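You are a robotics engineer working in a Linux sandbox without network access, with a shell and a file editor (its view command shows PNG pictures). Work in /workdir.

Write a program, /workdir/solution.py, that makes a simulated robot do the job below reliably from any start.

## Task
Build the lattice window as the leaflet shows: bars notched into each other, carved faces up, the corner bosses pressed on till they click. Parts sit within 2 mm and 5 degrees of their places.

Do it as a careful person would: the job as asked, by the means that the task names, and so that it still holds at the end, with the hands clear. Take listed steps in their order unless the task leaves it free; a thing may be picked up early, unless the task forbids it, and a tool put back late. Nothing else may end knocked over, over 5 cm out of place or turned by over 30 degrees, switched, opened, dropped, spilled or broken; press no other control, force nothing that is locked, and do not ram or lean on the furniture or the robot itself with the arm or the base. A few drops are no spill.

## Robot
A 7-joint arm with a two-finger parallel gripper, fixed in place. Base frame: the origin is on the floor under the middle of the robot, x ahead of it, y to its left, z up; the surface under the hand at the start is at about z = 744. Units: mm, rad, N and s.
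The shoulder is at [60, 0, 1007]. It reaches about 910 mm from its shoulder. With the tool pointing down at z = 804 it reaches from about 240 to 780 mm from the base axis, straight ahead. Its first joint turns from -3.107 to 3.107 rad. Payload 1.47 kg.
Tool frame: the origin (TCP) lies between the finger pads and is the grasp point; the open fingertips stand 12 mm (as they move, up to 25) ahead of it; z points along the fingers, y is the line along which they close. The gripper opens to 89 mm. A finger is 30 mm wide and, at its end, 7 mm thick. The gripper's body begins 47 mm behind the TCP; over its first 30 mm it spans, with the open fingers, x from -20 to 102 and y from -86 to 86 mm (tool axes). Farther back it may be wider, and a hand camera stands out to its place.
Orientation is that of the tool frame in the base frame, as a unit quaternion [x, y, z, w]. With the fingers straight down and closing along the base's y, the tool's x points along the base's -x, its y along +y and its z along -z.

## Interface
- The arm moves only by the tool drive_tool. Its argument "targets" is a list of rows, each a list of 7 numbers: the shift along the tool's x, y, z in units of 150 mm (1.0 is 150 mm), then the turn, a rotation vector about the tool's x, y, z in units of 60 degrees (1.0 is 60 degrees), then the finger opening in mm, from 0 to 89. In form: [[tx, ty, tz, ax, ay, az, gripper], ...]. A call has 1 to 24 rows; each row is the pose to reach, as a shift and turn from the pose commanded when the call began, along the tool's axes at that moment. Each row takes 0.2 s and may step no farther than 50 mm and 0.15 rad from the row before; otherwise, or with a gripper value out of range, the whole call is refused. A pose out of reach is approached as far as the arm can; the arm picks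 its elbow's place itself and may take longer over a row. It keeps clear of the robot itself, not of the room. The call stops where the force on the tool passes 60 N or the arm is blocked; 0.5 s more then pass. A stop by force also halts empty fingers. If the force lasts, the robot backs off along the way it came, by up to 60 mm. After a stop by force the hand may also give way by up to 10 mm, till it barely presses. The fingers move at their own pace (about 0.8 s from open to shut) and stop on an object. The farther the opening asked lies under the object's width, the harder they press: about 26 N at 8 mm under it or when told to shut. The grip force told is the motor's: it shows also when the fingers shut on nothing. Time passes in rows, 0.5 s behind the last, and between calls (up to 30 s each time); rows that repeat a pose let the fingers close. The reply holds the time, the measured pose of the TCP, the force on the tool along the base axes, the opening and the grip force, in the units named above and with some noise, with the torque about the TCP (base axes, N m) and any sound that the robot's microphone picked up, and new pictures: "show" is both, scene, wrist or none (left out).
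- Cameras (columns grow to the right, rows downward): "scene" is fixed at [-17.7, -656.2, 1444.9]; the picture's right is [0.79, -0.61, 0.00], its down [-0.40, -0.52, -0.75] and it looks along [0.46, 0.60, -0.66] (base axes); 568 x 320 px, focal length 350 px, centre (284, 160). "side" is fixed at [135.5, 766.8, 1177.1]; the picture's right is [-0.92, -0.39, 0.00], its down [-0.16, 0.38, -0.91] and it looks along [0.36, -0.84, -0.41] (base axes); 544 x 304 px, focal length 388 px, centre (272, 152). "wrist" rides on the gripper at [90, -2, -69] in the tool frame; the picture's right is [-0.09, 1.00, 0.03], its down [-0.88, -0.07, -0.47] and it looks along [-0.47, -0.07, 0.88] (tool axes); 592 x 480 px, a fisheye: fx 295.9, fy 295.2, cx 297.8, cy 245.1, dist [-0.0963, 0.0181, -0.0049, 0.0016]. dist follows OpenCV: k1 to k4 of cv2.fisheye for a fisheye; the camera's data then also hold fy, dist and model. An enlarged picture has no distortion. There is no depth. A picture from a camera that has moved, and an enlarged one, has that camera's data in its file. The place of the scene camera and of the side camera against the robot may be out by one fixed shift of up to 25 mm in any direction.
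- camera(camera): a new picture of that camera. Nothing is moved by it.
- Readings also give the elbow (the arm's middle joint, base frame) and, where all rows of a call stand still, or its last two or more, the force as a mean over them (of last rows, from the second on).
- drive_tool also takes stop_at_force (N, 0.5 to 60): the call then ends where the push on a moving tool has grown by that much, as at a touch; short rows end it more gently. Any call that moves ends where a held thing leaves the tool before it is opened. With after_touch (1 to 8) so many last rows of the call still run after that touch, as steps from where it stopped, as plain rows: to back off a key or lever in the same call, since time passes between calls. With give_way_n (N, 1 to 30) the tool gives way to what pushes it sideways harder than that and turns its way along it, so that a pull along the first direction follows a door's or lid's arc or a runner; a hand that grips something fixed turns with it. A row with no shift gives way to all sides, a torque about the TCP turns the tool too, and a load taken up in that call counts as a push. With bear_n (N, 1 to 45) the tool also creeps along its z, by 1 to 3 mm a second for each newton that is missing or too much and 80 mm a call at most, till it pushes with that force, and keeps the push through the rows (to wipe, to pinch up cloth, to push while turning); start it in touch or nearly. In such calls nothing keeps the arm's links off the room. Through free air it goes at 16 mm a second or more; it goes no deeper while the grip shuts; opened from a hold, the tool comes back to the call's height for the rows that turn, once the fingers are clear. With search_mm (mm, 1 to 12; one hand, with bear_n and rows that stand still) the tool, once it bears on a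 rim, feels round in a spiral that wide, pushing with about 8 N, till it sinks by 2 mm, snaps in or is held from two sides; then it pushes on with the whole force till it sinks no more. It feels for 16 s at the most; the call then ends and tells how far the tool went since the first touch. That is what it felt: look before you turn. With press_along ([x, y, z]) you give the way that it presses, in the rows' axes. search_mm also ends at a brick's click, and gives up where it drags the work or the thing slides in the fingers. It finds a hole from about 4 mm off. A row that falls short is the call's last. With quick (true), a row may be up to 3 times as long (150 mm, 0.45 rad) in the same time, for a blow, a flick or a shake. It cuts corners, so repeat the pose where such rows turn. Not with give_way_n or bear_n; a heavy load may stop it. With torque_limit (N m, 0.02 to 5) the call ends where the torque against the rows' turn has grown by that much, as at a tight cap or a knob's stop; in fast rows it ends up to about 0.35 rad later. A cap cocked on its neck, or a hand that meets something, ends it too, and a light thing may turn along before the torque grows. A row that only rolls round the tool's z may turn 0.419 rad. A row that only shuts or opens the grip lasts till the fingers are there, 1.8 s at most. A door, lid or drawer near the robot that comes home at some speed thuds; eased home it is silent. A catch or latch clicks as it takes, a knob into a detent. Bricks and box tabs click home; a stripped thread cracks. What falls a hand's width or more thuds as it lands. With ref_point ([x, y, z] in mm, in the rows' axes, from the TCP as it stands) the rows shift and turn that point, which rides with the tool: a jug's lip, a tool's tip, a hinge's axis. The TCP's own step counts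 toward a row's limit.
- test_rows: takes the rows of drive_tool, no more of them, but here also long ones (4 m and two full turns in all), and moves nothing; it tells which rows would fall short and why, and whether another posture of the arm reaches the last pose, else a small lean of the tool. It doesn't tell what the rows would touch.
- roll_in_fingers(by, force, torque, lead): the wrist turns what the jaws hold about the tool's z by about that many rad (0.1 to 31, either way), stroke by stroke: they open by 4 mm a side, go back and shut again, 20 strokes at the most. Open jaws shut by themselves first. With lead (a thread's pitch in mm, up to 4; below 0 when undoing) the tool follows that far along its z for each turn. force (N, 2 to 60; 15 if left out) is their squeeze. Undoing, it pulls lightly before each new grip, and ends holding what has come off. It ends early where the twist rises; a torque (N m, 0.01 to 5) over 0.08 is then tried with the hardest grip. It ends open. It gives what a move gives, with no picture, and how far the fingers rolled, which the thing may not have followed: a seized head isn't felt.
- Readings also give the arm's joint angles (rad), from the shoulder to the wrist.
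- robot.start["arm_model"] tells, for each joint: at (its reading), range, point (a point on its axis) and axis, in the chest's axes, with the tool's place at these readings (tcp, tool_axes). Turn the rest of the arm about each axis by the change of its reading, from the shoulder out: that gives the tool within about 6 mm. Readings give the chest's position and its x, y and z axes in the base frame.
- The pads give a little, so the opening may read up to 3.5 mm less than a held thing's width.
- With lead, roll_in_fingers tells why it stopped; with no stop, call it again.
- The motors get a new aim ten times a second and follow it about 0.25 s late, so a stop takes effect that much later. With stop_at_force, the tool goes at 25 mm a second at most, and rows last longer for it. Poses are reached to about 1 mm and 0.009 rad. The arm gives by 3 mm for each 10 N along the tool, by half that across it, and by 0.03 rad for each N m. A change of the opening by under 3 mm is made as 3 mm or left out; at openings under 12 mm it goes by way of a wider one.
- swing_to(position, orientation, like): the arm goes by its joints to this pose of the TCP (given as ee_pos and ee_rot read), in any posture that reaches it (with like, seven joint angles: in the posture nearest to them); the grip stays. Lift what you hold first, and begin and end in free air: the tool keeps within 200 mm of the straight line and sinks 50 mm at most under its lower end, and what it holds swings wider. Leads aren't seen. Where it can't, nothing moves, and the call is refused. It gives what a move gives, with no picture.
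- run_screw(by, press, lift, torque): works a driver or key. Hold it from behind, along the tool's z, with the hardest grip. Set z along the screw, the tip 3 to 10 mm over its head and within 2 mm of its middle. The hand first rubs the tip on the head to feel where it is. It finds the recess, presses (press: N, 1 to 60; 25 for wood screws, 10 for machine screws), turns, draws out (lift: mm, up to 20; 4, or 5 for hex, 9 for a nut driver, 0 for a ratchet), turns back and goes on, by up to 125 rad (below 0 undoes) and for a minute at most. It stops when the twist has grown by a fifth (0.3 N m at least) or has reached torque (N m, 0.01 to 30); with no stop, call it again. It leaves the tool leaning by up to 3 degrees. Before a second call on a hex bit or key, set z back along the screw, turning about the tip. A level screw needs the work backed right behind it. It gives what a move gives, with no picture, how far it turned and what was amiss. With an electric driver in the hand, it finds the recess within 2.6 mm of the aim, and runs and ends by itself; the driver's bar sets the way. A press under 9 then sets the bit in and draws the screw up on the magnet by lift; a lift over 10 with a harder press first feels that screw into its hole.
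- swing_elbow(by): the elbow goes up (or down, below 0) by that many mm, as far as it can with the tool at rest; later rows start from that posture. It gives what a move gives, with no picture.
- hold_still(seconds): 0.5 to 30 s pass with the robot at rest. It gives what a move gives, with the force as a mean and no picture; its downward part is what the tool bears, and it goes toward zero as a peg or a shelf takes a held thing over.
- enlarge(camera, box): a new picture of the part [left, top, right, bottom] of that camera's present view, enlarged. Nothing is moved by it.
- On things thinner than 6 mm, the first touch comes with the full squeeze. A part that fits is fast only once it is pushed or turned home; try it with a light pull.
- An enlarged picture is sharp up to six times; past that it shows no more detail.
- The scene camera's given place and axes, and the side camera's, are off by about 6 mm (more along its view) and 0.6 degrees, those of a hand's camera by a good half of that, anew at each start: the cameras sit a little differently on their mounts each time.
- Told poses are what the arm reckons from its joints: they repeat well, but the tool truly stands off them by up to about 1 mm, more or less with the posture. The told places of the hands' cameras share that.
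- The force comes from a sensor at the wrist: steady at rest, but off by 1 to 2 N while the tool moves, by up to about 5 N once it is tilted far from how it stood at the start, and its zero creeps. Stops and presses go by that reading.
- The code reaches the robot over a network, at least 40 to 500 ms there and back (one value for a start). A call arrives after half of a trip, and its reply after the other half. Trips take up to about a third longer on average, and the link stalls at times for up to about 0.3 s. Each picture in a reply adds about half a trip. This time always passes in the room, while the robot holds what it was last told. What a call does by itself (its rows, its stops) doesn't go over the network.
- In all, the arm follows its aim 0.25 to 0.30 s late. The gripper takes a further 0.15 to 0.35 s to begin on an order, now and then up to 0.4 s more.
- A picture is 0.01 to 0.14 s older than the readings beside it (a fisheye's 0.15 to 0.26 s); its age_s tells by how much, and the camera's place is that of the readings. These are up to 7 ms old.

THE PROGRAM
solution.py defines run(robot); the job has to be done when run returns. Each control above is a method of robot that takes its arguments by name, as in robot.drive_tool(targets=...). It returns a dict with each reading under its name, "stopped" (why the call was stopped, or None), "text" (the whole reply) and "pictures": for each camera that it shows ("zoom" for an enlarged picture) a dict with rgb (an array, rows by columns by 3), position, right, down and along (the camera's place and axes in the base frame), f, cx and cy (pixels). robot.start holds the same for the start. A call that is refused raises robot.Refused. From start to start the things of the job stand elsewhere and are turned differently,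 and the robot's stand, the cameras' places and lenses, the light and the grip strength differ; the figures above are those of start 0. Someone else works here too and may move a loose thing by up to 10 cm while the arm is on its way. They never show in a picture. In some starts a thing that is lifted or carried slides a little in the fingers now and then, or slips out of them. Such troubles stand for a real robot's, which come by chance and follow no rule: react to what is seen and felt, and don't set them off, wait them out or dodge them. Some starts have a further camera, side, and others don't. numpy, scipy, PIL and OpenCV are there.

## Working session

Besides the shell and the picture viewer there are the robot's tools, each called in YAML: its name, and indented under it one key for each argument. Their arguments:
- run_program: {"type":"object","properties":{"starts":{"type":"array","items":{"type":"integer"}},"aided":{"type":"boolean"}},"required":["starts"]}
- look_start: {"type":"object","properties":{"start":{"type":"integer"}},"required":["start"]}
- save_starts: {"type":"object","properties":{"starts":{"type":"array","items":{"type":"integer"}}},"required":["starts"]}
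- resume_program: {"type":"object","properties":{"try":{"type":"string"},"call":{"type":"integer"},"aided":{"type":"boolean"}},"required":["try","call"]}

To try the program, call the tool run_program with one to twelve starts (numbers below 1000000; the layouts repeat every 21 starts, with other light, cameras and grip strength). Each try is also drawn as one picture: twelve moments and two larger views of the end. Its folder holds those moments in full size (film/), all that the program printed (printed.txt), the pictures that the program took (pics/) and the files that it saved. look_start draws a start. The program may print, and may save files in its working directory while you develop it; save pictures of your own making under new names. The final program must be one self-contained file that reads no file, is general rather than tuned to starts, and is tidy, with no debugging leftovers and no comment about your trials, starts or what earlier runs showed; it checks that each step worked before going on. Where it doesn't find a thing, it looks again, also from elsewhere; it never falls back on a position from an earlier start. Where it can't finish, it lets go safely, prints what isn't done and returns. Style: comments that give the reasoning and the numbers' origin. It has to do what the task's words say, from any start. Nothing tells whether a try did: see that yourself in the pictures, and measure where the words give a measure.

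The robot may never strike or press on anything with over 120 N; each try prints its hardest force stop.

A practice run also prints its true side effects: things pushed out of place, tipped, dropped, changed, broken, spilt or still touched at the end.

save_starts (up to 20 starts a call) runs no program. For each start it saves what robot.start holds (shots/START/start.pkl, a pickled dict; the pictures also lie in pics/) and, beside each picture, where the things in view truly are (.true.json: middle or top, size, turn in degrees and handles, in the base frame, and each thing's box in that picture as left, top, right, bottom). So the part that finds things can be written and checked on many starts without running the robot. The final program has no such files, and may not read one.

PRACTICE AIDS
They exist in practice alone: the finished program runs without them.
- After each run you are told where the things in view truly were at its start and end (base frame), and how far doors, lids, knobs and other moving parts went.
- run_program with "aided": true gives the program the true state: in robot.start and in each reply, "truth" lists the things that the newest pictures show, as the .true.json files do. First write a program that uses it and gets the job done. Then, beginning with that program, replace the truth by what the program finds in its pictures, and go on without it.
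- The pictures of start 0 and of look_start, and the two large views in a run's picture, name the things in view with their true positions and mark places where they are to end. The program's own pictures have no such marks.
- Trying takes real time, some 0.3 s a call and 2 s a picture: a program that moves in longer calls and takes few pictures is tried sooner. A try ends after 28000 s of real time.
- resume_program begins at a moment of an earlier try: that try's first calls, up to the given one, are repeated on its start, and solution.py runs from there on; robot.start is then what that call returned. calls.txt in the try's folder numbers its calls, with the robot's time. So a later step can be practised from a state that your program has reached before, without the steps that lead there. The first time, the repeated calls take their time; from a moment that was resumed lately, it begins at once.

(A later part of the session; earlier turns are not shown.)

```bash
cd /workdir; cat src/65_plan.py
```

```text
# ----------------------------------------------------------------------------
# Planning: where a piece belongs, how to take it and where to set it down
# ----------------------------------------------------------------------------

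SQUARE_TURNS = [turn(*vector) for vector in Rotation.create_group("O").as_rotvec()]
ROUND_TURNS = [turn(z=angle) for angle in np.arange(12) * np.pi / 6]
RELEASE_GAP = 7  # mm by which the fingers open to let go; more would touch the neighbours
UPRIGHT, ON_END, ASTRAY = 0, 1, 2  # so many quarter turns from lying right


class Seat:
    """A piece's place on the frame.

    depth: how far over its place the piece starts to engage. drop: how far
    over it the piece has to be let go, as the fingers can't follow farther.
    """

    def __init__(self, kind, x, y, z, yaw, depth, drop=0.0):
        self.kind, self.place, self.yaw = kind, np.array([x, y, z], float), yaw
        self.depth, self.drop = depth, drop
        self.piece = None

    def poses(self, frame):
        """The poses in which a piece sits right here."""
        pose = frame.pose @ shift(*self.place * frame.shape.scale) @ turn(z=self.yaw)
        return [pose @ spin for spin in ROUND_TURNS[::{BOSS: 1, CREST: 12}.get(self.kind, 6)]]

    def miss(self, piece, frame):
        """How far the piece's ends are, at worst, beside and over their places."""
        ends = [(side * piece.shape.size[0] / 2 * (self.kind != BOSS), 0, z)
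                for side in (-1, 1) for z in (0, piece.shape.size[2] / 2)]
        misses = [carry(piece.pose, ends) - carry(pose, ends) for pose in self.poses(frame)]
        return min((np.linalg.norm(miss[:, :2], axis=1).max(), np.abs(miss[:, 2]).max())
                   for miss in misses)


def leaflet_seats():
    """The leaflet's steps 2 to 7, in its order; step 1 is the frame."""
    across, slot, pin = np.pi / 2, FRAME_TOP - SLOT_FLOOR, PIN_TOP - FRAME_TOP
    return ([Seat(DARK, 0, y, SLOT_FLOOR, 0, slot) for y in SLOTS]
            + [Seat(PALE, x, 0, SLOT_FLOOR, across, slot, drop=7.5) for x in SLOTS]
            + [Seat(CREST, 0, CREST_Y, FRAME_TOP, 0, PEG_TOP - FRAME_TOP)]
            + [Seat(SIDE, x, 0, FRAME_TOP, across, pin) for x in (-PIN, PIN)]
            + [Seat(CROSS, 0, y, FRAME_TOP, 0, pin - 6) for y in (-PIN, PIN)]
            + [Seat(BOSS, x, y, MOULDING_TOP, 0, PIN_TOP - MOULDING_TOP)
               for x in (-PIN, PIN) for y in (-PIN, PIN)])


def attitude(shape, pose):
    """How a piece lies.

    Near the bench the hand can turn a piece over only about the line along which
    the fingers close. So a bar on its side is first stood on end and taken anew.
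    """
    up = pose[2, :3]
    if up[2] > 0.71:
        return UPRIGHT
    return ON_END if (abs(up[0]) > 0.71 if shape.is_long else up[2] > -0.71) else ASTRAY


class Grasp:
    """A way to take a piece.

    facing: turns the piece's axes into ones with z up and y the line of closing.
    along, tips: where the middle of the fingertips is, off its middle and over its underside.
    """

    def __init__(self, shape, facing, along, tips, pitch, roll, spare):
        self.facing, self.roll = facing, roll
        lying = shape.resting(facing)
        points = carry(lying, shape.edges[:, :3] * shape.scale)
        _, self.width, height = np.ptp(carry(lying, shape.corners), axis=0)
        self.opening = self.width / np.cos(roll) + 7 * abs(roll) + spare
        lowest = 16 * np.sin(abs(pitch)) + (self.opening / 2 + 8) * np.sin(abs(roll)) + 1
        tips = max(tips, lowest, height - 18)
        tool = (shift(along, 0, (height + tips) / 2) @ turn(x=roll) @ shift(z=(tips - height) / 2)
                @ turn(y=pitch) @ shift(z=tip_reach(self.width)) @ FINGERS_DOWN)
        self.held = inverse(tool) @ lying
        # How far the piece's two sides reach into the pads, which are 30 mm wide.
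        x, _, z = carry(inverse(tool), points).T
        depth = np.minimum(tip_reach(self.width) - z, 15 - np.abs(x))
        self.bite = min(depth[side * points[:, 1] > self.width / 2 - 0.15].max()
                        for side in (-1, 1))


class Planner:
    def __init__(self, scene):
        self.scene, self.arm = scene, scene.arm
        self.random = np.random.default_rng(0)
        self.whim = 0.0  # raised after setbacks, so that the same plan isn't tried over and over

    def crowding(self, tool, opening):
        return self.scene.surroundings.crowding(tool[None], opening)[0]

    def strain(self, tool, opening):
        """What speaks against a pose: a twisted wrist, a stretched arm, tall things near."""
        arm, twist = self.arm, self.arm.polar(tool)[3]
        return (abs(twist) / 20 + 2 * arm.cramp(tool, twist)
                + max(15 - arm.spare_reach(tool), 0) / 25 + self.crowding(tool, opening))

    def facings(self, piece):
        """The turns that lay the piece as it lies now, with a width that the fingers span."""
        up = piece.pose[2, :3]
        if piece.kind == BOSS and abs(up[2]) > 0.71:
            return [spin @ turn(x=np.pi * (up[2] < 0)) for spin in ROUND_TURNS]
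        turns = sorted(SQUARE_TURNS, key=lambda facing: -facing[2, :3] @ up)[:4]
        return [facing for facing in turns if np.abs(facing[1, :3]) @ piece.shape.size < 70
                and (piece.shape.is_long or abs(facing[1, 2]) < 0.5)]

    def best_grasp(self, piece, tips, pitches, rolls, purpose):
        """The cheapest grasp for which `purpose` gives a cost and an outcome, not None."""
        scene, arm, shape = self.scene, self.arm, piece.shape
        lying = shape.is_long and abs(piece.pose[2, 0]) < 0.71
        alongs = np.arange(-88, 89, 8) * shape.scale if lying else (-10, -5, 0, 5, 10)
        options = [(abs(along) / 100 + abs(pitch) + 3 * abs(roll) + 0.3 * (spare < 8)
                    + self.whim * self.random.random(), facing, along, pitch, roll, spare)
                   for facing, along, pitch, roll, spare in itertools.product(
                       self.facings(piece), alongs, pitches, rolls, (12, 5))]
        best = np.inf, None, None
        for cost, facing, along, pitch, roll, spare in sorted(options, key=lambda one: one[0]):
            if cost >= best[0]:
                break
            grasp = Grasp(shape, facing, along, tips, pitch, roll, spare)
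            tool = piece.pose @ inverse(grasp.held)
            if grasp.bite < 3.5 or not arm.suits(tool):
                continue
            cost += max(8 - grasp.bite, 0) / 10 + self.strain(tool, grasp.opening)
            if cost >= best[0] or not scene.fits(tool, grasp.opening, scene.others()):
                continue
            extra, outcome = purpose(grasp)
            if outcome is not None and cost + extra < best[0] and arm.can_reach(tool):
                best = cost + extra, grasp, outcome
                grasp.text = f"along {along:.0f} pitch {pitch:.2f} roll {roll:.2f} spare {spare} bite {grasp.bite:.1f} cost {best[0]:.2f} twist {arm.polar(tool)[3]:.1f}"  # DBG
        return best[1:]

    def seating(self, seat, held, width, slack=0.0):
        """The cost and the pose of the best way to bring a piece, so held, to its seat."""
        scene, arm, frame = self.scene, self.arm, self.scene.frame
        options = []
        for pose in seat.poses(frame):
            tool = shift(z=seat.drop * frame.shape.scale + slack) @ pose @ inverse(held)
            # The camera should look along the lintel or the sill, not out over the bench.
            outlook = abs(carry(inverse(frame.pose) @ tool, (60, 0, 0))[0])
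            options.append((outlook / 150 + self.strain(tool, width), pose, tool))
        for cost, pose, tool in sorted(options, key=lambda one: one[0]):
            if arm.suits(tool) and scene.fits(tool, width + RELEASE_GAP, [frame, *scene.built]):
                return cost, pose
        return np.inf, None

    def for_seat(self, piece, seat):
        """A square grasp with which the piece can go straight to the seat, or None."""
        def to_seat(grasp):
            # Within 10 mm of something tall, it is better drawn out with the hand aslant.
            if self.crowding(piece.pose @ inverse(grasp.held), grasp.opening) > 0.5:
                return np.inf, None
            return self.seating(seat, grasp.held, grasp.width)

        if attitude(piece.shape, piece.pose) != UPRIGHT:
            return None
        return self.best_grasp(piece, (2.5 + seat.drop) * piece.shape.scale, [0], [0], to_seat)[0]

    def for_bench(self, piece):
        """A grasp, and the way to lay the piece down, that bring it nearer or turn it over."""
        shape, now = piece.shape, attitude(piece.shape, piece.pose)
        if now == UPRIGHT:
            return self.best_grasp(piece, 2, np.arange(-9, 10) * 0.1, np.arange(-10, 11) * 0.06,
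                                   lambda grasp: (0, shape.resting(np.eye(4))))

        def quarter_turn(grasp):
            for side in (-1, 1):
                rest = shape.resting(turn(y=side * np.pi / 2) @ grasp.facing)
                tool = rest @ inverse(grasp.held)
                lean = np.arccos(-tool[2, 2])
                # If the fingertips land first, the piece has that far to go by itself.
                fall = max(-carry(tool, hand_shape(round(grasp.opening)).corners)[:, 2].min(), 0)
                # To stand a bar up, its length has to be in the camera's sight.
                unseen = shape.is_long and now == ASTRAY and grasp.held[0, 3] < 15
                if attitude(shape, rest) < now and fall < 8 and lean < 1.05:
                    return fall / 5 + unseen + 4 * max(lean - np.pi / 4, 0), rest
            return np.inf, None

        # Half of the turn is made before the grip, so that the arm stays well over the bench.
        return self.best_grasp(piece, 2, np.r_[-10:-5, 6:11] * np.pi / 32, [0], quarter_turn)

    def free_spot(self, rest, seat):
        """A pose on the bare bench for the load, from which it can be taken on."""
        scene, arm, load = self.scene, self.arm, self.scene.load
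        ground, surroundings = Ground(scene.others(), scene.bench_z), scene.surroundings
        places = plan_points(MAP_LOW, MAP_HIGH, 20, scene.bench_z).reshape(-1, 3)
        radius = np.linalg.norm((places - arm.shoulder)[:, :2], axis=1)
        places = places[(radius > 330) & (radius < 660)]
        poses = np.array([turn(z=yaw) @ rest for yaw in np.arange(16) * np.pi / 8])[:, None]
        poses = (poses + np.array([shift(*place) - np.eye(4) for place in places])).reshape(-1, 4, 4)
        tools, points = poses @ inverse(load.pose), carry_each(poses, load.shape.skin[::5])
        turning = Rotation.from_matrix(tools[:, :3, :3] @ arm.pose[:3, :3].T).magnitude()
        twists = np.array([arm.polar(tool)[3] for tool in tools])
        spacing = np.minimum(ground.spacing(points), surroundings.room(points) - 15).min(1)
        spacing = np.minimum(spacing, surroundings.from_edge(points).min(1) - 30)
        cost = (np.maximum(45 - spacing, 0) ** 2 / 150
                + 10 * surroundings.crowding(tools, arm.opening + 16) + 4 * arm.cramp(tools, twists)
                + np.linalg.norm((tools - arm.pose)[:, :2, 3], axis=1) / 200 + turning / 2)
        fallback = None
        for _ in range(60):
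            best = cost.argmin()
            pose, tool = poses[best], tools[best]
            cost[(np.abs(tools - tool) < (0.01, 0.01, 0.01, 50)).all((1, 2))] = np.inf
            if (arm.suits(tool) and scene.fits(shift(z=8) @ tool, arm.opening + 16, scene.others())
                    and arm.can_reach(tool)):
                piece = Piece(load.kind, load.shape, pose)
                if (self.for_seat(piece, seat) if attitude(load.shape, pose) == UPRIGHT
                        else self.for_bench(piece)[0]):
                    return pose
                fallback = pose if fallback is None else fallback
        if fallback is None:
            raise Setback("there is no free spot on the bench")
        return fallback
```

```bash
cd /workdir; cat src/60_scene.py
```

```text
# ----------------------------------------------------------------------------
# Looking over the bench, and getting about on it
# ----------------------------------------------------------------------------

SURVEY_HEIGHT = 350  # of the TCP over the bench: above the leaflet and the ornaments
SURVEY = ([(440, bearing) for bearing in (-1.0, -0.5, 0.0, 0.5, 1.0)]
          + [(650, bearing) for bearing in (0.85, 0.43, 0.0, -0.43, -0.85)])  # radius, bearing
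# The share of a shape's edges that a picture must bear out. Bare bench gives up to 0.25.
STILL_THERE = 0.45  # for a thing where it is expected
LIKELY = 0.55  # for a new find
CONVINCING = 0.68  # a seam in the bench or the frame's carving can give 0.6
LOOKALIKES = {DARK: (DARK, PALE), PALE: (DARK, PALE), SIDE: (SIDE, CROSS), CROSS: (SIDE, CROSS),
              CREST: (CREST,), BOSS: (BOSS,)}


class Scene:
    """What is known of the frame, the pieces and the room round them."""

    def __init__(self, arm):
        self.arm = arm
        self.shapes = kit_shapes()
        self.bench_z = ROUGH_BENCH_Z
        self.frame = self.surroundings = None
        self.loose, self.built = [], []
        self.load = None  # the piece in the fingers, with its pose in the tool frame

    def others(self, piece=None):
        return [other for other in (self.frame, *self.built, *self.loose) if other is not piece]

    def blockers(self, piece):
        """What is near enough to the piece to hide some of it."""
        near = [(other.shape, other.pose) for other in self.others(piece)
                if other.gap(piece.skin).min() < 40]
        return near + ([(self.load.shape, self.arm.pose @ self.load.pose)] if self.load else [])

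    def missing(self, score=0.0):
        """The kinds of which not all pieces are known, or not known that well."""
        kinds = [piece.kind for piece in self.built + self.loose if piece.score >= score]
        return [kind for kind, count in KIT.items() if kinds.count(kind) < count]

    # -- getting about

    def fits(self, tool, opening, things):
        """Whether the hand is clear of the bench and of these things."""
        hand = Piece("hand", hand_shape(round(opening), True), tool)
        skin = np.vstack([hand.corners, hand.skin])
        for thing in things:
            near = skin[np.linalg.norm(skin - thing.middle, axis=1) < thing.shape.size.max() + 30]
            if len(near) and min(thing.gap(near).min(), hand.gap(thing.skin).min()) < 0:
                return False
        return skin[:, 2].min() > self.bench_z

    def risk(self, rows):
        """What speaks against passing through each of these polar poses, in rows of detour."""
        arm, load, tools = self.arm, self.load, self.arm.from_polar(rows)
        risk = 10 * self.surroundings.crowding(tools, max(arm.opening, arm.grip), load)
        risk += np.maximum(5 - arm.spare_reach(tools), 0) + np.maximum(240 - rows[:, 0], 0) / 10
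        risk += 10 * arm.cramp(tools, rows[:, 3])
        if load:
            # Nothing is carried where it couldn't be fetched back: off the bench, or,
            # for a boss, over the lattice, whose meshes are as wide as it is.
            middles = carry_each(tools, [load.middle])[:, 0]
            risk += np.clip(50 - self.surroundings.from_edge(middles), 0, 60) / 6
            if load.kind == BOSS:
                over = np.abs(carry(inverse(self.frame.pose), middles)[:, :2]).max(1)
                risk += np.clip(130 - over / self.frame.shape.scale, 0, 60) / 8
        return risk

    def route(self, goal, pace):
        """A short and safe way to the goal, found by bending the direct one ever more finely."""
        best = direct = np.linspace(self.arm.polar_aim(), self.arm.polar(goal), 5)
        spread = np.outer((0, 1, 1, 1, 0), (90, 0.2, 0 if self.load else 50, 0.7, 0.05, 0.05))
        random, shares = np.random.default_rng(0), np.linspace(0.05, 0.95, 10)[:, None]
        for size in np.geomspace(1, 0.1, 16):
            bends = sum(random.normal(size=(120, count, 6)) * (random.random((120, count, 6)) < 0.3)
                        for count in (1, 5))
            tries = np.concatenate([[best], best + size * spread * bends])
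            rows = tries[:, :-1, None] + shares * np.diff(tries, axis=1)[:, :, None]
            risk = self.risk(rows.reshape(-1, 6)).reshape(rows.shape[:3]).mean(2)
            if risk[0].max() < 0.05 and best is direct:
                break
            swerve = (np.abs(tries - direct) / (spread + 1e-6)).sum((1, 2))
            best = tries[np.argmin((leg_rows(tries, pace) * (1 + risk)).sum(1) + swerve / 4)]
        return self.arm.arc(best, pace)

    def go(self, goal, wary=False):
        """Goes round what is tall and over what is flat; a load goes low and slowly."""
        arm, ground = self.arm, Ground(self.others(), self.bench_z)
        pace, margin = (25, 50 if wary else 10) if self.load else (40, 25)
        way = [arm.aim] + self.route(goal, pace)
        c = self.surroundings.crowding(np.array(way), max(arm.opening, arm.grip), self.load)  # DBG
        if c.max() > 0.3: print("   crowd", np.array([c[0], c.max(), c[-1]]), len(way))  # DBG
        body = np.vstack([hand_shape(round(arm.opening), True).skin,
                          *([self.load.skin] if self.load else [])])
        z = ndimage.maximum_filter1d(
            [tool[2, 3] + max(margin - ground.headroom(carry(tool, body)), 0) for tool in way], 3)
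        z = np.minimum(np.maximum.accumulate(z), np.maximum.accumulate(z[::-1])[::-1])  # no dips
        rows = np.arange(len(z))
        z = (z - 15 * np.abs(rows - rows[:, None])).max(1)  # 15 mm a row at the steepest
        way = [at_height(tool, height) for tool, height in zip(way, z)]
        arm.drive(arm.line(arm.aim, way[0], pace) + way[1:] + arm.line(way[-1], goal, pace))
        arm.raise_elbow()

    def vantage(self, point, like, distance):
        """A tool pose, turned like the given one, from which the camera sees the point."""
        arm, ground = self.arm, Ground(self.others(), self.bench_z)
        # 0.25 rad off the tool's z is midway between the fingertips and the picture's top.
        spot = arm.mount[:3, 3] + distance * np.array([-np.sin(0.25), 0, np.cos(0.25)])
        tool = shift(*point - carry(like, spot)) @ like
        headroom = ground.headroom(carry(tool, hand_shape(FULL_OPEN, True).skin))
        tool = shift(z=max(30 - headroom, 0)) @ tool
        # What is far off, or next to something tall, is looked at aslant.
        leans = steps_grid((1, 0.05), (1, 0.05))
        tools = np.array([turn_about(point, lean) @ tool for lean in leans])
        radius = np.linalg.norm((tools[:, :3, 3] - arm.shoulder)[:, :2], axis=1)
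        cost = (np.linalg.norm(leans, axis=1) + np.maximum(15 - arm.spare_reach(tools), 0)
                + np.maximum(240 - radius, 0) / 20 + 3 * self.surroundings.crowding(tools, arm.grip)
                + np.maximum(min(tool[2, 3], self.bench_z + 120) - tools[:, 2, 3], 0) / 20)
        return tools[cost.argmin()]

    def look_down_on(self, point, twist, distance):
        like = hand_pose(0, 0, 0, self.arm.bearing(point) + twist)
        self.go(self.vantage(point, like, distance))

    # -- the frame

    def overview(self, radius, bearing):
        """A wide picture from high up, the hand leant so that the camera looks down."""
        arm, height = self.arm, self.bench_z + SURVEY_HEIGHT
        lean = np.interp(radius, (400, 650), (0.1, 0.4))
        arm.fly(arm.from_polar([(radius, bearing, height, 0,
                                 lean * np.sin(bearing), -lean * np.cos(bearing))])[0], height)
        arm.straighten()
        return arm.view(carry(arm.pose @ arm.mount, [(-66, -85, 100), (66, 47, 100)]))

    def find_frame(self):
        """Finds the frame and calibrates the wrist camera on it."""
        shape = self.shapes[FRAME]
        for radius, bearing in sorted(SURVEY, key=lambda spot: (spot[0], abs(spot[1]))):
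            view, matches = self.overview(radius, bearing), []
            for scale in np.arange(0.86, 1.15, 0.033):  # steps of 3 mm at the frame's rim
                shape.scale = scale
                matches.append((*match_frame(shape, view, self.bench_z), scale))
            _, pose, shape.scale = max(matches, key=lambda match: match[0])
            pose, score = rough_frame_fit(shape, pose, view)
            print("frame", pose[:3, 3], score)  # DBG
            if score > STILL_THERE and self.calibrate_on(pose):
                return
        raise Setback("the frame is nowhere to be seen")

    def calibrate_on(self, pose):
        """Views from all round tell the camera's offset, near and far ones the kit's scale."""
        arm, shape, views = self.arm, self.shapes[FRAME], []
        middle = carry(pose, (0, 0, FRAME_TOP))
        for twist, pitch, distance in ((0, 0.4, 420), (1.3, 0.4, 270), (2.5, 0, 350),
                                       (1.5, -0.3, 330), (0, -0.1, 280), (-1.3, 0.4, 400),
                                       (-2.5, 0, 270), (-1.5, -0.3, 330)):
            tool = hand_pose(0, 0, 0, arm.bearing(middle) + twist) @ turn(y=pitch)
            arm.fly(shift(*middle - carry(tool @ arm.mount, (0, 0, distance))) @ tool,
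                    self.bench_z + 100)
            view = arm.view(around(middle, 170))
            seen, score = rough_frame_fit(shape, pose, view)
            print("  cal", offset(pose, seen)[:3], round(score, 2))  # DBG
            if score > STILL_THERE:
                view.align(seen, pose)
                views.append(view)
        if len(views) < 6:
            return False
        pose, arm.mount = calibrate(shape, pose, views, arm.mount)
        for other in self.shapes.values():
            other.scale = shape.scale
        self.frame, self.bench_z = Piece(FRAME, shape, pose), pose[2, 3]
        print("calibrated", pose[:3, 3], round(yaw_of(pose), 3), round(shape.scale, 4), offset(arm.told_mount, arm.mount) * MM, np.std([offset(arm.mount, v.mount)[:3] for v in views], 0))  # DBG
        return True

    def touch_bench(self):
        """Sets the camera's heights by a touch of the bench inside the frame."""
        arm, opening = self.arm, 20
        x, y = self.frame.pose[:2, 3]
        down = hand_pose(x, y, self.bench_z + tip_reach(opening), arm.bearing((x, y)) - np.pi / 2)
        arm.grip = opening
        arm.fly(shift(z=50) @ down, self.bench_z + 100)
        arm.feel(shift(z=8) @ down, 5, pace=5)
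        touched = arm.feel(shift(z=-5) @ down, 3, pace=1)
        arm.rest()
        error = arm.pose[2, 3] - down[2, 3]
        print("touch", round(error, 2), arm.force)  # DBG
        arm.move(shift(z=80) @ down)
        if not touched or error > 6:
            raise Setback("the bench isn't at the height that the pictures gave")
        arm.mount = shift(z=-error) @ arm.mount
        self.frame.pose = shift(z=error) @ self.frame.pose
        self.bench_z += error

    def move_frame(self, pose):
        for piece in self.built:
            piece.pose = pose @ inverse(self.frame.pose) @ piece.pose
        self.frame.pose = pose

    def fit_frame(self, guess, view):
        frame = self.frame
        blockers = [(piece.shape, guess @ inverse(frame.pose) @ piece.pose) for piece in self.built]
        blockers += [(self.load.shape, self.arm.pose @ self.load.pose)] if self.load else []
        level = shift(*guess[:2, 3], self.bench_z) @ turn(z=yaw_of(guess))
        freedom = (3, 3, 0.2, 0.0003, 0.0003, 0.02)
        pose, score = fit(frame.shape, level, [view], freedom, 1.5, blockers)
        if score < 0.7:
            pose, score = best_of([(pose, score),
                                   level_fit(frame.shape, level, [view], 6, blockers, freedom)])
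        print("   frame", (offset(frame.pose, pose) * MM)[[0, 1, 2, 5]], round(score, 2))  # DBG
        record("frame", score, [view], [Piece(FRAME, frame.shape, pose)], blockers, level)  # DBG
        return pose, score

    def track_frame(self, view):
        """Follows the frame, which lies loose and shifts a little."""
        pose, score = self.fit_frame(self.frame.pose, view)
        if score < STILL_THERE:
            raise Setback("the frame is no longer where it lay")
        self.move_frame(pose)

    def refind_frame(self):
        for twist in (0, 1.2, -1.2):
            self.look_down_on(self.frame.middle, twist, 420)
            view = self.arm.view(around(self.frame.middle, 260))
            guesses = self.frame.pose, match_frame(self.frame.shape, view, self.bench_z)[1]
            pose, score = best_of(self.fit_frame(guess, view) for guess in guesses)
            if score > STILL_THERE:
                self.move_frame(pose)
                return
        raise Setback("the frame is nowhere to be seen")

    # -- the loose pieces

    def survey(self):
        """Looks over the whole bench for the pieces and for what stands in the way."""
        self.arm.grip = FULL_OPEN
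        spots = carry(self.frame.pose, plan_points((-500, -100), (500, 230), 15, 0).reshape(-1, 3))
        views, masks = [], []
        for radius, bearing in SURVEY:
            views.append(self.overview(radius, bearing))
            masks.append(bench_mask(views[-1], self.bench_z, spots[:, :2]))
            self.spot_upright(views[-1], masks[-1])
        self.surroundings = Surroundings(views, masks, self.others(),
                                         find_leaflet(self.frame, views), self.bench_z)

    def adopt(self, piece):
        """Takes in a find, unless its room is taken by anything but a poorer fit of itself."""
        rivals = [other for other in self.others()
                  if piece.overlaps(other) or other.overlaps(piece)]
        if piece.score > LIKELY and all(other in self.loose and other.kind == piece.kind
                                      and other.score < piece.score - 0.1 for other in rivals):
            self.loose = [other for other in self.loose if other not in rivals] + [piece]
        if sum(other.kind == piece.kind for other in self.others()) > KIT[piece.kind]:
            self.loose.remove(min((other for other in self.loose if other.kind == piece.kind),
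                                  key=lambda other: other.score))

    def spot_upright(self, view, mask):
        """Picks out likely pieces in a wide picture and checks each in an enlarged one."""
        cell, middle = 1.7, view.rays(np.array(view.rgb.shape[:2]) / 2)
        middle = view.eye + middle * (self.bench_z - view.eye[2]) / middle[2]
        points = plan_points(middle - 290, middle + 290, cell, self.bench_z + 13)
        field, likely = plan_field(view, points, cell), []
        rub_out(field, points, cell, view, [(thing.shape, thing.pose) for thing in self.others()])
        for kind in self.missing(CONVINCING):
            shape = self.shapes[kind]
            for match, x, y, yaw in plan_matches(field, points, cell, shape, np.eye(4),
                                                 PERIOD[kind], 2 * KIT[kind] + 3):
                likely.append(Piece(kind, shape, shift(x, y, self.bench_z) @ turn(z=yaw), match))
        for guess in sorted(likely, key=lambda piece: -piece.score * piece.shape.size[0] ** 0.3):
            if (guess.score < 0.36 or any(guess.overlaps(other) for other in self.others())
                    or sample(view.free(), view.project(guess.skin)[None]).mean() < 0.95
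                    or sample(mask, view.project(around(guess.skin, 30))[None]).mean() < 0.1
                    or unit(view.eye - guess.middle)[2] < 0.8):
                continue
            close = self.arm.view(around(guess.corners, 15 + guess.shape.size[0] / 8))
            reach, blockers = 11 if guess.shape.is_long else 4, self.blockers(guess)
            fits = [Piece(kind, self.shapes[kind],
                          *level_fit(self.shapes[kind], guess.pose, [close], reach, blockers))
                    for kind in LOOKALIKES[guess.kind]]
            # A pale bar bears out much of a dark one's plainer outline, but not the other way.
            piece = max(fits, key=lambda piece: piece.score - 0.1 * (piece.kind == DARK))
            print("  spot", guess.kind, guess.pose[:2, 3], round(guess.score, 2), "->", piece.kind, piece.middle, np.array([p.score for p in fits]))  # DBG
            if guess.score + piece.score > 2 * LIKELY:
                self.adopt(piece)

    def confirm(self, piece):
        """Measures a loose piece afresh, or forgets it if it is no longer there."""
        view = self.arm.view(around(piece.corners, 12 + piece.shape.size[0] / 10))
        pose, score = level_fit(piece.shape, piece.pose, [view], 4, self.blockers(piece))
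        print("  confirm", piece.kind, piece.middle, (offset(piece.pose, pose) * MM)[[0, 1, 2, 5]], round(score, 2))  # DBG
        record("confirm", score, [view], [Piece(piece.kind, piece.shape, pose)], self.blockers(piece), piece.pose)  # DBG
        if score > (STILL_THERE if np.linalg.norm(offset(piece.pose, pose)[:3]) < 6 else CONVINCING):
            piece.pose, piece.score = pose, score
        else:
            self.loose.remove(piece)
        return piece in self.loose

    def search(self, place, twist):
        """Looks round a place for the missing pieces, which may lie on any face or on others."""
        arm, place = self.arm, np.r_[place[:2], self.bench_z]
        arm.grip = FULL_OPEN
        self.look_down_on(place, twist, 390)
        arm.straighten()
        view = arm.view(around(place, 200))
        for piece in list(self.loose):
            if (np.linalg.norm(piece.middle - place) < 200
                    and sample(view.free(), view.project(piece.skin)[None]).mean() > 0.9):
                self.confirm(piece)
        record("search", 0, [view], self.others(), [], shift(*place))  # DBG
        guesses = self.rough_guesses(view, place)
        if not guesses:
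            return
        # A second look from another side tells heights, and which face is up.
        self.look_down_on(guesses[0][0].middle, twist - np.copysign(2.0, twist), 230)
        fits = []
        for guess, first in guesses:
            second = arm.view(around(guess.corners, 15))
            pose, _ = free_fit(guess.shape, guess.pose, [second, first], first.eye,
                               self.blockers(guess))
            piece = self.settle(Piece(guess.kind, guess.shape, pose), [second, first])
            print("  second", piece.kind, piece.middle, "up", pose[2, :3], "low", round(piece.corners[:, 2].min() - self.bench_z, 1), round(guess.score, 2), round(piece.score, 2))  # DBG
            record("second", piece.score, [second, first], [piece], self.blockers(piece), guess.pose)  # DBG
            lowest = piece.corners[:, 2].min() - self.bench_z
            if abs(lowest) < 3 or (lowest > 0 and piece.score > CONVINCING):
                fits.append(piece)
        # The plain underside is borne out by a carved face too, so upright wins a near tie.
        for piece in sorted(fits, key=lambda piece: -piece.score - 0.03 * piece.pose[2, 2]):
            if piece.kind in self.missing():
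                self.adopt(piece)

    def settle(self, piece, views):
        """Scores a freely fitted piece, and lays it flat on the bench if that fits as well."""
        shape, blockers = piece.shape, self.blockers(piece)

        def score(pose):
            return np.mean([agreement(shape, pose, [view], blockers) for view in views])

        piece.score = score(piece.pose)
        flat = shift(*piece.middle[:2], self.bench_z) @ shape.resting(piece.levelled())
        if np.abs(carry(flat, shape.corners) - piece.corners).max() < 6:
            flat, _ = level_fit(shape, flat, views, 2, blockers)
            if score(flat) > piece.score - 0.1:
                piece.pose, piece.score = flat, max(score(flat), piece.score)
        return piece

    def rough_guesses(self, view, place):
        """The best few poses for the missing pieces, each with an enlarged picture."""
        cell, likely = 1.5, []
        known = [(thing.shape, thing.pose) for thing in self.others()]
        for top in (13, 27, 41):  # on the bench, on another piece, on the frame
            points = plan_points(place - 220, place + 220, cell, self.bench_z + top)
            field = plan_field(view, points, cell)
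            rub_out(field, points, cell, view, known)
            for kind, roll in itertools.product(self.missing(), (0, np.pi / 2, np.pi)):
                shape = self.shapes[kind]
                rest = shape.resting(turn(x=roll))
                z = self.bench_z + max(top - carry(rest, shape.corners)[:, 2].max(), 0)
                period = 2 * np.pi if roll == np.pi / 2 else PERIOD[kind]
                likely += [Piece(kind, shape, shift(x, y, z) @ turn(z=yaw) @ rest, match) for
                           match, x, y, yaw in plan_matches(field, points, cell, shape, rest,
                                                            period, 3)]
        likely = [piece for piece in likely if self.surroundings.from_edge(piece.corners).max() > -60]
        guesses, closes = [], []
        for kind in self.missing():
            for guess in sorted((piece for piece in likely if piece.kind == kind),
                                key=lambda piece: -piece.score)[:14]:
                close = next((close for other, close in closes if other == kind
                              and close.holds(close.project(guess.corners), 10).all()), None)
                if close is None:
                    close = self.arm.view(around(guess.corners, 15 + guess.shape.size[0] / 8))
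                    closes.append((kind, close))
                piece = Piece(kind, guess.shape, *free_fit(guess.shape, guess.pose, [close],
                                                           close.eye, self.blockers(guess)))
                print("  rough", kind, guess.middle, guess.pose[2, :3], round(guess.score, 2), "->", piece.middle, piece.pose[2, :3], round(piece.score, 2))  # DBG
                if piece.score > 0.35 and not any(map(piece.overlaps, self.others())):
                    guesses.append((piece, close))
        return sorted(guesses, key=lambda guess: -guess[0].score)[:8]
```

```bash
cd /workdir; cat src/70_build.py; cat dev/real.py dev/dry.py dev/tail_tip.py dev/tail_dbg.py dev/tail1.py
```

```text
# ----------------------------------------------------------------------------
# Building
# ----------------------------------------------------------------------------

MAX_MOVES = 14  # for one seat: fetching, turning over and fresh tries, all told
SEATED = 1.6  # mm; the task allows 2, and the pictures measure to some 0.4


class Builder:
    def __init__(self, robot):
        self.arm = Arm(robot)
        self.scene = Scene(self.arm)
        self.planner = Planner(self.scene)
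        self.seats = leaflet_seats()
        self.width = 0.0  # of the load, between the pads
        self.last_seen = None  # where the piece being worked on was last known to be

    def open_seats(self):
        return [seat for seat in self.seats if seat.piece is None]

    def build(self):
        scene = self.scene
        scene.find_frame()
        scene.touch_bench()
        scene.survey()
        print("missing", scene.missing(), len(scene.loose))  # DBG
        while self.open_seats():
            self.fill([seat for seat in self.open_seats()
                       if seat.kind == self.open_seats()[0].kind])

    def fill(self, seats):
        """Fills one of these seats, which all belong to the same step of the leaflet."""
        self.planner.whim = 0.0
        for _ in range(MAX_MOVES):
            piece = self.choose(seats[0].kind)
            seat = min(seats, key=lambda seat: seat.miss(piece, self.scene.frame))
            try:
                self.advance(piece, seat)
            except Setback as setback:
                print(f"{piece.kind}: {setback}")
                piece.setbacks += 1
                self.planner.whim += 0.1
                self.recover(seat)
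            if seat.piece:
                return
        raise Setback(f"a {seats[0].kind} wouldn't go in")

    def choose(self, kind):
        """The next piece: one that lies on top of something, else the nearest to the frame."""
        scene = self.scene
        places = list(self.arm.from_polar([(*spot, 0, 0, 0, 0) for spot in SURVEY])[:, :3, 3])
        if self.last_seen is not None:
            places.sort(key=lambda place: np.linalg.norm((place - self.last_seen)[:2]))
        for twist, place in itertools.product((0.1, -1.5), places):
            pieces = [piece for piece in scene.loose if piece.kind == kind]
            if pieces:
                return min(pieces, key=lambda piece: 100 * piece.setbacks - 30 * piece.middle[2]
                           + np.linalg.norm(piece.middle - scene.frame.middle))
            scene.search(place, twist)
        raise Setback(f"no {kind} is to be found on the bench")

    def advance(self, piece, seat):
        """Takes the piece once: to its seat if it can go there, else to a better lie."""
        scene, planner = self.scene, self.planner
        self.last_seen = piece.middle
        if seat.miss(piece, scene.frame)[0] < SEATED and self.finish(piece, seat):
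            return
        grasp, rest = planner.for_seat(piece, seat), None
        # If the piece is hemmed in, a neighbour is laid aside.
        movable = [piece] + [other for other in scene.loose
                             if other is not piece and other.gap(piece.skin).min() < 20]
        while grasp is None:
            if not movable:
                raise Setback("the fingers can't get at it")
            piece = movable.pop(0)
            grasp, rest = planner.for_bench(piece)
        print("PICK", piece.kind, piece.middle, "att", attitude(piece.shape, piece.pose), "seat" if rest is None else "bench", grasp.text, "t", self.arm.reply["t"])  # DBG
        self.pick(piece, grasp)
        if rest is not None:
            self.put_down(rest)
        elif not self.finish(self.insert(seat), seat):
            raise Setback("it doesn't sit in its place")

    def recover(self, seat):
        """Frees the hand, then looks afresh at the frame and round where the trouble was."""
        scene, arm = self.scene, self.arm
        if self.still_holds():
            up = (arm.pose @ scene.load.pose)[2, :3]
            facing = max(SQUARE_TURNS, key=lambda facing: facing[2, :3] @ up)
            try:
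                self.put_down(scene.load.shape.resting(facing), wary=True)
            except Setback as setback:
                print(f"setting it down: {setback}")
        self.let_go()
        scene.refind_frame()
        for twist in (0.9, -1.3, 2.2):
            scene.search(self.last_seen, twist)
            if seat.kind not in scene.missing():
                break

    def still_holds(self):
        """Checks the load by the opening, since fingers that lose it shut farther."""
        if self.scene.load:
            self.arm.rest()
            self.last_seen = carry(self.arm.pose, self.scene.load.middle)
            if self.arm.opening < self.width - 5:
                self.scene.load = None
        return self.scene.load is not None

    def let_go(self):
        """Lowers any load straight down until it rests, opens the fingers and lifts them clear."""
        arm = self.arm
        with contextlib.suppress(Setback):
            if self.still_holds():
                arm.feel(at_height(arm.aim, self.scene.bench_z + 15), 3, pace=3)
        self.scene.load = None
        arm.set_grip(max(arm.grip, arm.opening + RELEASE_GAP))
        arm.drive(arm.line(arm.aim, arm.aim @ shift(z=-50), 20))

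    def pick(self, piece, grasp):
        arm, scene = self.arm, self.scene
        arm.grip = grasp.opening
        planned, tool = piece.middle, piece.pose @ inverse(grasp.held)
        # It is looked at as a whole, and again at the last moment: someone may move it.
        for pose in (scene.vantage(planned, tool, 150 + 0.5 * piece.shape.size[0]),
                     tool @ shift(z=-35)):
            scene.go(pose)
            if not scene.confirm(piece) or np.linalg.norm(piece.middle - planned) > 6:
                raise Setback("it is no longer where it lay")
        tool = piece.pose @ inverse(grasp.held)
        arm.move(tool @ shift(z=-25))
        arm.feel(tool, 5, pace=4)
        if offset(arm.pose, tool)[2] > 2 or arm.is_off(tool):
            raise Setback("the fingers didn't get down round it")
        arm.set_grip(grasp.width - 10)  # the firmest grip comes at 8 mm under the width
        print("  grip", arm.opening, round(grasp.width, 1), arm.force, offset(tool, arm.pose) * MM)  # DBG
        if not -3.6 < arm.opening - grasp.width < 2 + 15 * abs(grasp.roll):
            arm.set_grip(grasp.opening)
            raise Setback(f"the fingers didn't close on its width of {grasp.width:.0f} mm")
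        # The pads bring the piece to their middle and square it up, though not always fully.
        held, guesses = inverse(arm.pose) @ piece.pose, []
        squaring = np.cross(held[:3, :3] @ grasp.facing[1, :3], (0, -1, 0))
        for share in np.linspace(1, 0, 1 + int(abs(grasp.roll) / 0.07)):
            piece.pose = turn_about((0, 0, tip_reach(grasp.width) - 4), share * squaring) @ held
            guesses.append(shift(y=-share * piece.middle[1]) @ piece.pose)
        scene.loose.remove(piece)
        scene.load, self.width = Piece(piece.kind, piece.shape, guesses[0]), grasp.width
        try:
            self.check_load(guesses[1:])
        except Setback:
            scene.load = None  # it is left lying, since its ends might reach anywhere
            raise

    def check_load(self, other_guesses=()):
        """Measures how the load sits in the fingers. Returns how far (mm) it has slid."""
        if not self.still_holds():
            raise Setback("it has slipped out of the fingers")
        arm, load = self.arm, self.scene.load
        shape, before = load.shape, load.corners
        shown = np.vstack([load.skin[load.skin[:, 0] > -30], (0, 0, 25)])
        view = arm.view(carry(arm.pose, around(shown, 12)))
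        pose, score = best_of(held_fit(shape, held, view) for held in (load.pose, *other_guesses))
        print("  load", offset(load.pose, inverse(view.tool) @ pose) * MM, round(score, 2))  # DBG
        record("load", score, [view], [Piece(load.kind, shape, pose)], [], view.tool @ load.pose)  # DBG
        if score < STILL_THERE:
            raise Setback("it doesn't sit in the fingers as it should")
        load.pose = inverse(view.tool) @ pose
        return np.linalg.norm(load.corners - before, axis=1).max()

    def release(self, gap):
        """Opens the fingers and draws them off. Returns the piece, loose again."""
        arm, scene = self.arm, self.scene
        piece, scene.load = scene.load, None
        piece.pose = arm.pose @ piece.pose
        scene.loose.append(piece)
        self.last_seen = piece.middle
        arm.set_grip(self.width + gap)
        arm.move(arm.aim @ shift(z=-35), pace=10)
        return piece

    def put_down(self, rest, wary=False):
        arm, scene = self.arm, self.scene
        arm.move(shift(z=25) @ arm.aim)
        seat = next(seat for seat in self.open_seats() if seat.kind == scene.load.kind)
        pose = self.planner.free_spot(rest, seat)
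        scene.go(shift(z=50 if wary else 22) @ pose @ inverse(scene.load.pose), wary)
        self.check_load()
        tool = pose @ inverse(scene.load.pose)
        arm.move(shift(z=14) @ tool)
        if not arm.feel(shift(z=-8) @ tool, 3):
            raise Setback("the bench isn't to be felt under it")
        print("  put", pose[:3, 3], offset(tool, arm.pose) * MM, arm.joints)  # DBG
        self.release(16).pose = pose

    def insert(self, seat):
        """Brings the load into its seat and lets go. Returns the piece."""
        arm, scene, load = self.arm, self.scene, self.scene.load
        depth = seat.depth * load.shape.scale

        def goal():
            pose = self.planner.seating(seat, load.pose, self.width - 2, slack=3)[1]
            if pose is None or load.pose[2, 2] > -np.cos(0.12):
                raise Setback("as it sits in the fingers, the hand has no room at the seat")
            return pose @ inverse(load.pose)

        scene.go(shift(z=depth + 12) @ goal())
        for _ in range(3):
            # One camera can't tell just where a small piece has slid to: it is taken anew.
            if self.check_load() > 2 and not load.shape.is_long:
                raise Setback("it has slid in the fingers")
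            view = arm.view(carry(arm.pose, [(-15, -80, 40), (-15, 80, 40), (120, 0, 40)]))
            scene.track_frame(view)
            tool = goal()
            ends = carry(load.pose, [(side * load.shape.size[0] / 2, 0, 0) for side in (-1, 1)])
            arm.home_in(shift(z=depth + 2) @ tool, ends, 0.3)
            if self.lower(seat, tool[2, 3]) < depth - 3:
                return self.release(RELEASE_GAP)
            arm.move(at_height(arm.aim, tool[2, 3] + depth + 12), pace=5)
        raise Setback("it catches on the way into its seat")

    def lower(self, seat, floor):
        """Feels down toward the tool height `floor`. Returns how far over its seat the load stays."""
        arm, scene, load = self.arm, self.scene, self.scene.load
        clicks, enough = arm.clicks, seat.drop * load.shape.scale + 3
        # The widest rub is the seat's play and the aim's error together.
        for force, radius in ((3, 0.7), (5, 1.2), (6, 1.7), (8, 0)):
            arm.feel(at_height(arm.aim, floor - 2), force)
            over = arm.pose[2, 3] - floor
            print("   left", round(over, 1), arm.force)  # DBG
            if over < enough or not radius:
                self.check_load()  # an end that is caught makes it swing in the fingers
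                over = seat.miss(Piece(load.kind, load.shape, arm.pose @ load.pose), scene.frame)[1]
                print("   over", round(over, 1))  # DBG
            if over < enough or arm.clicks > clicks or not radius:
                return over
            arm.rub(at_height(arm.aim, arm.pose[2, 3] - 1.2), radius)  # that much give is 4 N

    def finish(self, piece, seat):
        """Checks a piece that lies in its seat and presses it home. Returns whether it sits."""
        arm, scene = self.arm, self.scene
        beside, over = self.inspect(piece, seat)
        if piece.kind == BOSS and beside < 2 * SEATED and over < seat.depth:
            # Every boss clicks once, be it while it is put on or under this press.
            clicks = 1 + sum(other.kind == BOSS for other in scene.built)
            over = self.press(piece, seat, 0,
                              lambda push: push > (12 if arm.clicks >= clicks else 52))
            if arm.clicks < clicks:
                return False
            piece.pose, beside = seat.poses(scene.frame)[0], 0  # it clicks only on its pin
        for _ in range(2):
            if piece.kind != BOSS and beside < SEATED <= over < seat.depth - 2:
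                slope = piece.pose[2, 0] * (piece.pose[:3, 0] @ seat.poses(scene.frame)[0][:3, 0])
                self.press(piece, seat, np.clip(20 * slope, -0.37, 0.37), lambda push: push > 8)
                beside, over = self.inspect(piece, seat)
        if max(beside, over) < SEATED:
            scene.loose.remove(piece)
            scene.built.append(piece)
            seat.piece = piece
        return seat.piece is piece

    def over_seat(self, piece, seat, along=0.0):
        """The tool pose with shut fingertips on the seated piece's top, or None."""
        length, _, height = piece.shape.size
        held = inverse(shift(z=height + tip_reach(0)) @ FINGERS_DOWN)
        pose = self.planner.seating(seat, held, 0, slack=20)[1]
        if pose is None:
            raise Setback("the hand can't get over the seat")
        return shift(*seat.poses(self.scene.frame)[0][:3, 0] * along * length) @ pose @ inverse(held)

    def inspect(self, piece, seat):
        """Measures from two sides how far the piece is beside and over its seat."""
        arm, scene, shape = self.arm, self.scene, piece.shape
        tool, views = self.over_seat(piece, seat), []
        for back, up in ((5, 45), (75, 75)):
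            scene.go(tool @ shift(-back, 0, -up))
            views.append(arm.view(around(piece.middle, 70 + shape.size[0] / 4)))
            seen = scene.frame.pose
            scene.track_frame(views[-1])
        views[0].align(seen, scene.frame.pose)
        piece.pose = min(seat.poses(scene.frame),
                         key=lambda pose: np.linalg.norm(offset(pose, piece.pose)[3:]))
        first = piece.pose  # DBG
        slope = (0.12, 0.008) if shape.is_long else None
        steps = steps_grid((3, 1), (3, 1), (10, 0.8), None, slope, None) + (0, 0, 8.8, 0, 0, 0)
        freedom = (2, 2, 3, 0.01, 0.03 if shape.is_long else 0.01, 0.02)
        blockers = scene.blockers(piece)
        piece.pose, piece.score = best_of(
            [fit(shape, piece.pose, views, freedom, 1.5, blockers),
             best_fit(shape, piece.pose, views, steps, 0.9, freedom, blockers)])
        print("  inspect", np.array(seat.miss(piece, scene.frame)), offset(seat.poses(scene.frame)[0], piece.pose)[:3], round(piece.score, 2))  # DBG
        record("inspect", piece.score, views, [piece], blockers, first)  # DBG
        if piece.score < STILL_THERE:
            scene.loose.remove(piece)
            raise Setback("it isn't to be seen at its seat")
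        return seat.miss(piece, scene.frame)

    def press(self, piece, seat, along, enough):
        """Presses on the piece with shut fingers, harder and harder until `enough`(N) holds.

        Returns how far over its place it was then felt to be.
        """
        arm, scene = self.arm, self.scene
        top = self.over_seat(piece, seat, along)
        scene.go(shift(z=30) @ top)
        arm.set_grip(0)
        idle = arm.force
        arm.move(shift(z=seat.depth + 3) @ top)
        arm.feel(shift(z=-4) @ top, 3)
        touch, spot = arm.aim, arm.pose[:2, 3]
        print("   touch", round(arm.pose[2, 3] - top[2, 3], 2))  # DBG
        for _ in range(30):
            push = arm.force - idle
            if enough(push[2]) or arm.pose[2, 3] < top[2, 3] - 5:
                break
            # The arm bends sideways under the load, which would drag the frame along.
            aside = 0.7 * (spot - arm.pose[:2, 3]) + 0.12 * push[:2]
            arm.drive([shift(*aside, -1.6) @ arm.aim])
        if piece.kind != BOSS:  # a shoulder that rests on its neighbour's edge has to slip past it
            arm.rub(arm.aim, 1.5)
        print("   pressed", round(arm.pose[2, 3] - top[2, 3], 2), arm.force - idle, arm.pose[:2, 3] - spot)  # DBG
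        over = arm.pose[2, 3] - top[2, 3]
        arm.drive(arm.line(arm.aim, touch, 5) + arm.line(touch, shift(z=30) @ top, 10))
        return over


def run(robot):
    builder = Builder(robot)
    try:
        builder.build()
    except (Setback, robot.Refused) as trouble:
        print(f"Stopped: {trouble}")
    with contextlib.suppress(Setback, robot.Refused):
        builder.let_go()
    left = collections.Counter(seat.kind for seat in builder.open_seats())
    if left:
        print("Not in place:", ", ".join(f"{count} x {kind}" for kind, count in left.items()))
    else:
        print("The lattice window is built.")
# rebuild the surveyed scene of a run offline (cached)
from fake import *
import re
def _load(run,n):
    d=rundir((run,n)); t=open(d+'/printed.txt').read()
    v=[float(x) for x in re.findall(r'-?\d+\.?\d*(?:e-?\d+)?',re.search(r'calibrated(.*)',t)[1])]
    err=float(re.search(r'\ntouch (\S+)',t)[1])
    calls=[l.split() for l in open(d+'/calls.txt')]
    files=sorted(glob.glob(d+'/pics/*zoom.json'),key=lambda s:int(s.split('/')[-1].split('_')[0]))
    ov=[]
    for f in files:
        j=json.load(open(f))
        if j['position'][2]>v[2]+390 and (not ov or np.linalg.norm(np.subtract(j['position'],last))>50): ov.append(f); last=j['position']
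    k=len(re.findall(r'^frame ',t,re.M))
    ov=[f for f in ov if int(f.split('/')[-1].split('_')[0])>44+4*(k-1)][:10]
    return v,err,[load(f.replace('.json','.png')) for f in ov],t
def real(run,n):
    v,err,pics,t=_load(run,n)
    b=fake(n); sc=b.scene; arm=b.arm
    for S in sc.shapes.values(): S.scale=v[4]
    sc.bench_z=v[2]+err; sc.frame.pose=shift(v[0],v[1],sc.bench_z)@turn(z=v[3])
    for p in sc.loose: p.pose[2,3]=sc.bench_z
    for m in re.findall(r'-> boss \[(.*?)\] \[(.*?)\]',t):
        x=np.array(m[0].split(),float)
        if float(m[1])>.55 and sc.frame.gap(x[None])[0]>5 and all(np.linalg.norm(p.middle-x)>10 for p in sc.loose): sc.loose.append(Piece(BOSS,sc.shapes[BOSS],shift(x[0],x[1],sc.bench_z)))
    arm.mount=shift(z=-err)@nudged(arm.told_mount,np.array(v[5:11])/[1,1,1,1e3,1e3,1e3])
    views=[View(p,told_pose(p)@inverse(arm.told_mount),arm.mount,89) for p in pics]
    spots=carry(sc.frame.pose,plan_points((-500,-100),(500,230),15,0).reshape(-1,3))
    masks=[bench_mask(w,sc.bench_z,spots[:,:2]) for w in views]
    sc.surroundings=Surroundings(views,[m.copy() for m in masks],sc.others(),find_leaflet(sc.frame,views),sc.bench_z)
    b.views,b.masks=views,masks
    return b
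def cached(n):
    f=f'/tmp/real{n}.pkl'
    if not os.path.exists(f):
        b=real(RUNS[n],n); b.pic=hull_pic(b,(200,-800),(1100,750),4.5); del b.views,b.masks; pickle.dump(b,open(f,'wb'))
    return pickle.load(open(f,'rb'))
RUNS={0:13,13:14,8:14,1:15,2:15,3:15,9:17,16:17,4:17,5:17,6:18,7:18,10:18,11:18,12:18,14:18}
def hull_pic(b,low=(450,-500),high=(1050,350),cell=1.5):
    sc=b.scene; im=mosaic(b.views,sc.bench_z,low,high,cell); P=plan_points(low,high,cell,sc.bench_z)
    for h,c in ((5,(0,255,0)),(80,(0,255,255)),(160,(0,0,255)),(240,(255,0,255))):
        m=np.uint8(sc.surroundings.room(P+(0,0,h))<0.5)
        cv2.drawContours(im,cv2.findContours(m,cv2.RETR_LIST,cv2.CHAIN_APPROX_NONE)[0],-1,c,1)
    cv2.drawContours(im,cv2.findContours(np.uint8(sc.surroundings.from_edge(P)>5),cv2.RETR_LIST,cv2.CHAIN_APPROX_NONE)[0],-1,(255,255,255),1)
    return im
if __name__=='__main__':
    save('/tmp/m.png',mont([cached(n).pic for n in map(int,sys.argv[1:])],8))
from real import *
import sol,io,contextlib
def dry(b,tag):
    sc,arm,pl=b.scene,b.arm,b.planner; rows=[0]; worst=[0]; out=[]
    def drive(poses,**k):
        P=[arm.aim]+list(poses)
        for a,c in zip(P,P[1:]):
            o=offset(a,c); assert np.linalg.norm(o[:3])<49 and np.linalg.norm(o[3:])<.148,o
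        c=sc.surroundings.crowding(np.array(P),arm.opening,sc.load); worst[0]=max(worst[0],c.max())
        if os.environ.get('V') and c.max()>.55:
            k=c.argmax(); B=np.array(hand_balls(arm.opening))
            print(tag,sc.load and sc.load.kind,c.round(1),P[k][:3,3],arm.polar(P[k])[3:],(sc.surroundings.room(carry(P[k],B[:,:3]))-B[:,3]).round(),file=sys.stderr)
        rows[0]+=len(poses); arm.aim=arm.pose=poses[-1]; arm.joints=np.r_[0,0,0,0,0,0,-arm.polar(arm.pose)[3]]; arm.opening=arm.grip
    arm.drive=drive; arm.aim=arm.pose=arm.from_polar([(650,-.85,sc.bench_z+350,0,-.3,-.26)])[0]; arm.joints*=0
    t0=time.time()
    while b.open_seats():
        seats=[s for s in b.open_seats() if s.kind==b.open_seats()[0].kind]
        if not [p for p in sc.loose if p.kind==seats[0].kind]: break
        for tr in range(4):
            p=b.choose(seats[0].kind); seat=min(seats,key=lambda s:s.miss(p,sc.frame)); worst[0]=0
            g,rest=pl.for_seat(p,seat),None
            if g is None: g,rest=pl.for_bench(p)
            if g is None: out.append(f'NOGRASP {p.kind} {p.middle[:2].round()}'); sc.loose.remove(p); seat.piece=p; break
            tool=p.pose@inverse(g.held); arm.grip=g.opening; at=p.middle[:2].round()
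            with contextlib.redirect_stdout(io.StringIO()):
                sc.go(sc.vantage(p.middle,tool,150+.5*p.shape.size[0])); sc.go(tool@shift(z=-35)); w0=worst[0]; arm.move(tool); arm.grip=arm.opening=b.width=g.width
                cg=pl.crowding(tool,g.opening); worst[0]=0
                sc.loose.remove(p); sc.load=Piece(p.kind,p.shape,g.held)
                if rest is None:
                    p.pose=pl.seating(seat,g.held,g.width)[1]; sc.go(shift(z=30)@p.pose@inverse(g.held)); sc.load=None; sc.built.append(p); seat.piece=p
                    for back,up in((5,45),(75,75)): sc.go(b.over_seat(p,seat)@shift(-back,0,-up))
                else:
                    arm.move(shift(z=25)@arm.aim); p.pose=pl.free_spot(rest,seat); sc.go(shift(z=22)@p.pose@inverse(g.held)); sc.load=None; sc.loose.append(p)
            if rest is not None or max(w0,cg,worst[0])>.3: out.append(f"{p.kind} {at} "+(f"{g.text.split(' cost')[0]} -> {p.middle[:2].round()} " if rest is not None else '')+f"[{w0:.1f} {cg:.1f} {worst[0]:.1f}]")
            if seat.piece: break
        else: out.append('STUCK'); seat.piece=p; sc.loose.remove(p)
    print(tag,rows[0],f'{time.time()-t0:.0f}s',' | '.join(out).replace(' roll 0.00','').replace(' spare 12',''),flush=True)
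if __name__=='__main__':
    for n in map(int,sys.argv[1:]):
        with contextlib.redirect_stdout(io.StringIO()): b=cached(n)
        dry(b,n)

# practice only: tips each piece over once, to exercise the righting
KINDS=(DARK,PALE)
_insert=Builder.insert
def insert(self,seat):
    if seat.kind in KINDS and not getattr(seat,'tipped',0):
        seat.tipped=1; arm,scene=self.arm,self.scene
        arm.move(shift(z=25)@arm.aim)
        pose=self.planner.free_spot(scene.load.shape.resting(np.eye(4)),seat)
        for s in (1,-1):
            tool=shift(z=45)@pose@turn(x=s*0.85)@inverse(scene.load.pose)
            if arm.suits(tool) and self.planner.crowding(tool,30)<.3:
                scene.go(tool); arm.set_grip(arm.opening+14); raise Setback('TIPPED')
    return _insert(self,seat)
Builder.insert=insert
_seats=leaflet_seats
def leaflet_seats(): return [s for s in _seats() if s.kind in KINDS]

import pickle
np.set_printoptions(precision=2,suppress=True,linewidth=200)
MM=np.array([1,1,1,1e3,1e3,1e3]); _n=[0]
def record(tag,score,views,pieces,blockers,first):
    _n[0]+=1
    d=dict(tag=tag,score=score,first=first,scale=pieces[0].shape.scale,pieces=[(p.kind,p.pose) for p in pieces],
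           blockers=[(len(s.edges),p) for s,p in blockers],
           views=[dict(png=cv2.imencode('.png',v.rgb,[cv2.IMWRITE_PNG_COMPRESSION,1])[1].tobytes(),f=v.f,centre=v.centre,tool=v.tool,mount=v.mount,opening=v.opening) for v in views])
    pickle.dump(d,open('rec.pkl','ab')); print('   #%d'%_n[0])
_run=run
import time as _time
def run(robot):
    t=_time.process_time()
    _run(robot)
    print('cpu',round(_time.process_time()-t)); print('-'*2600)
```

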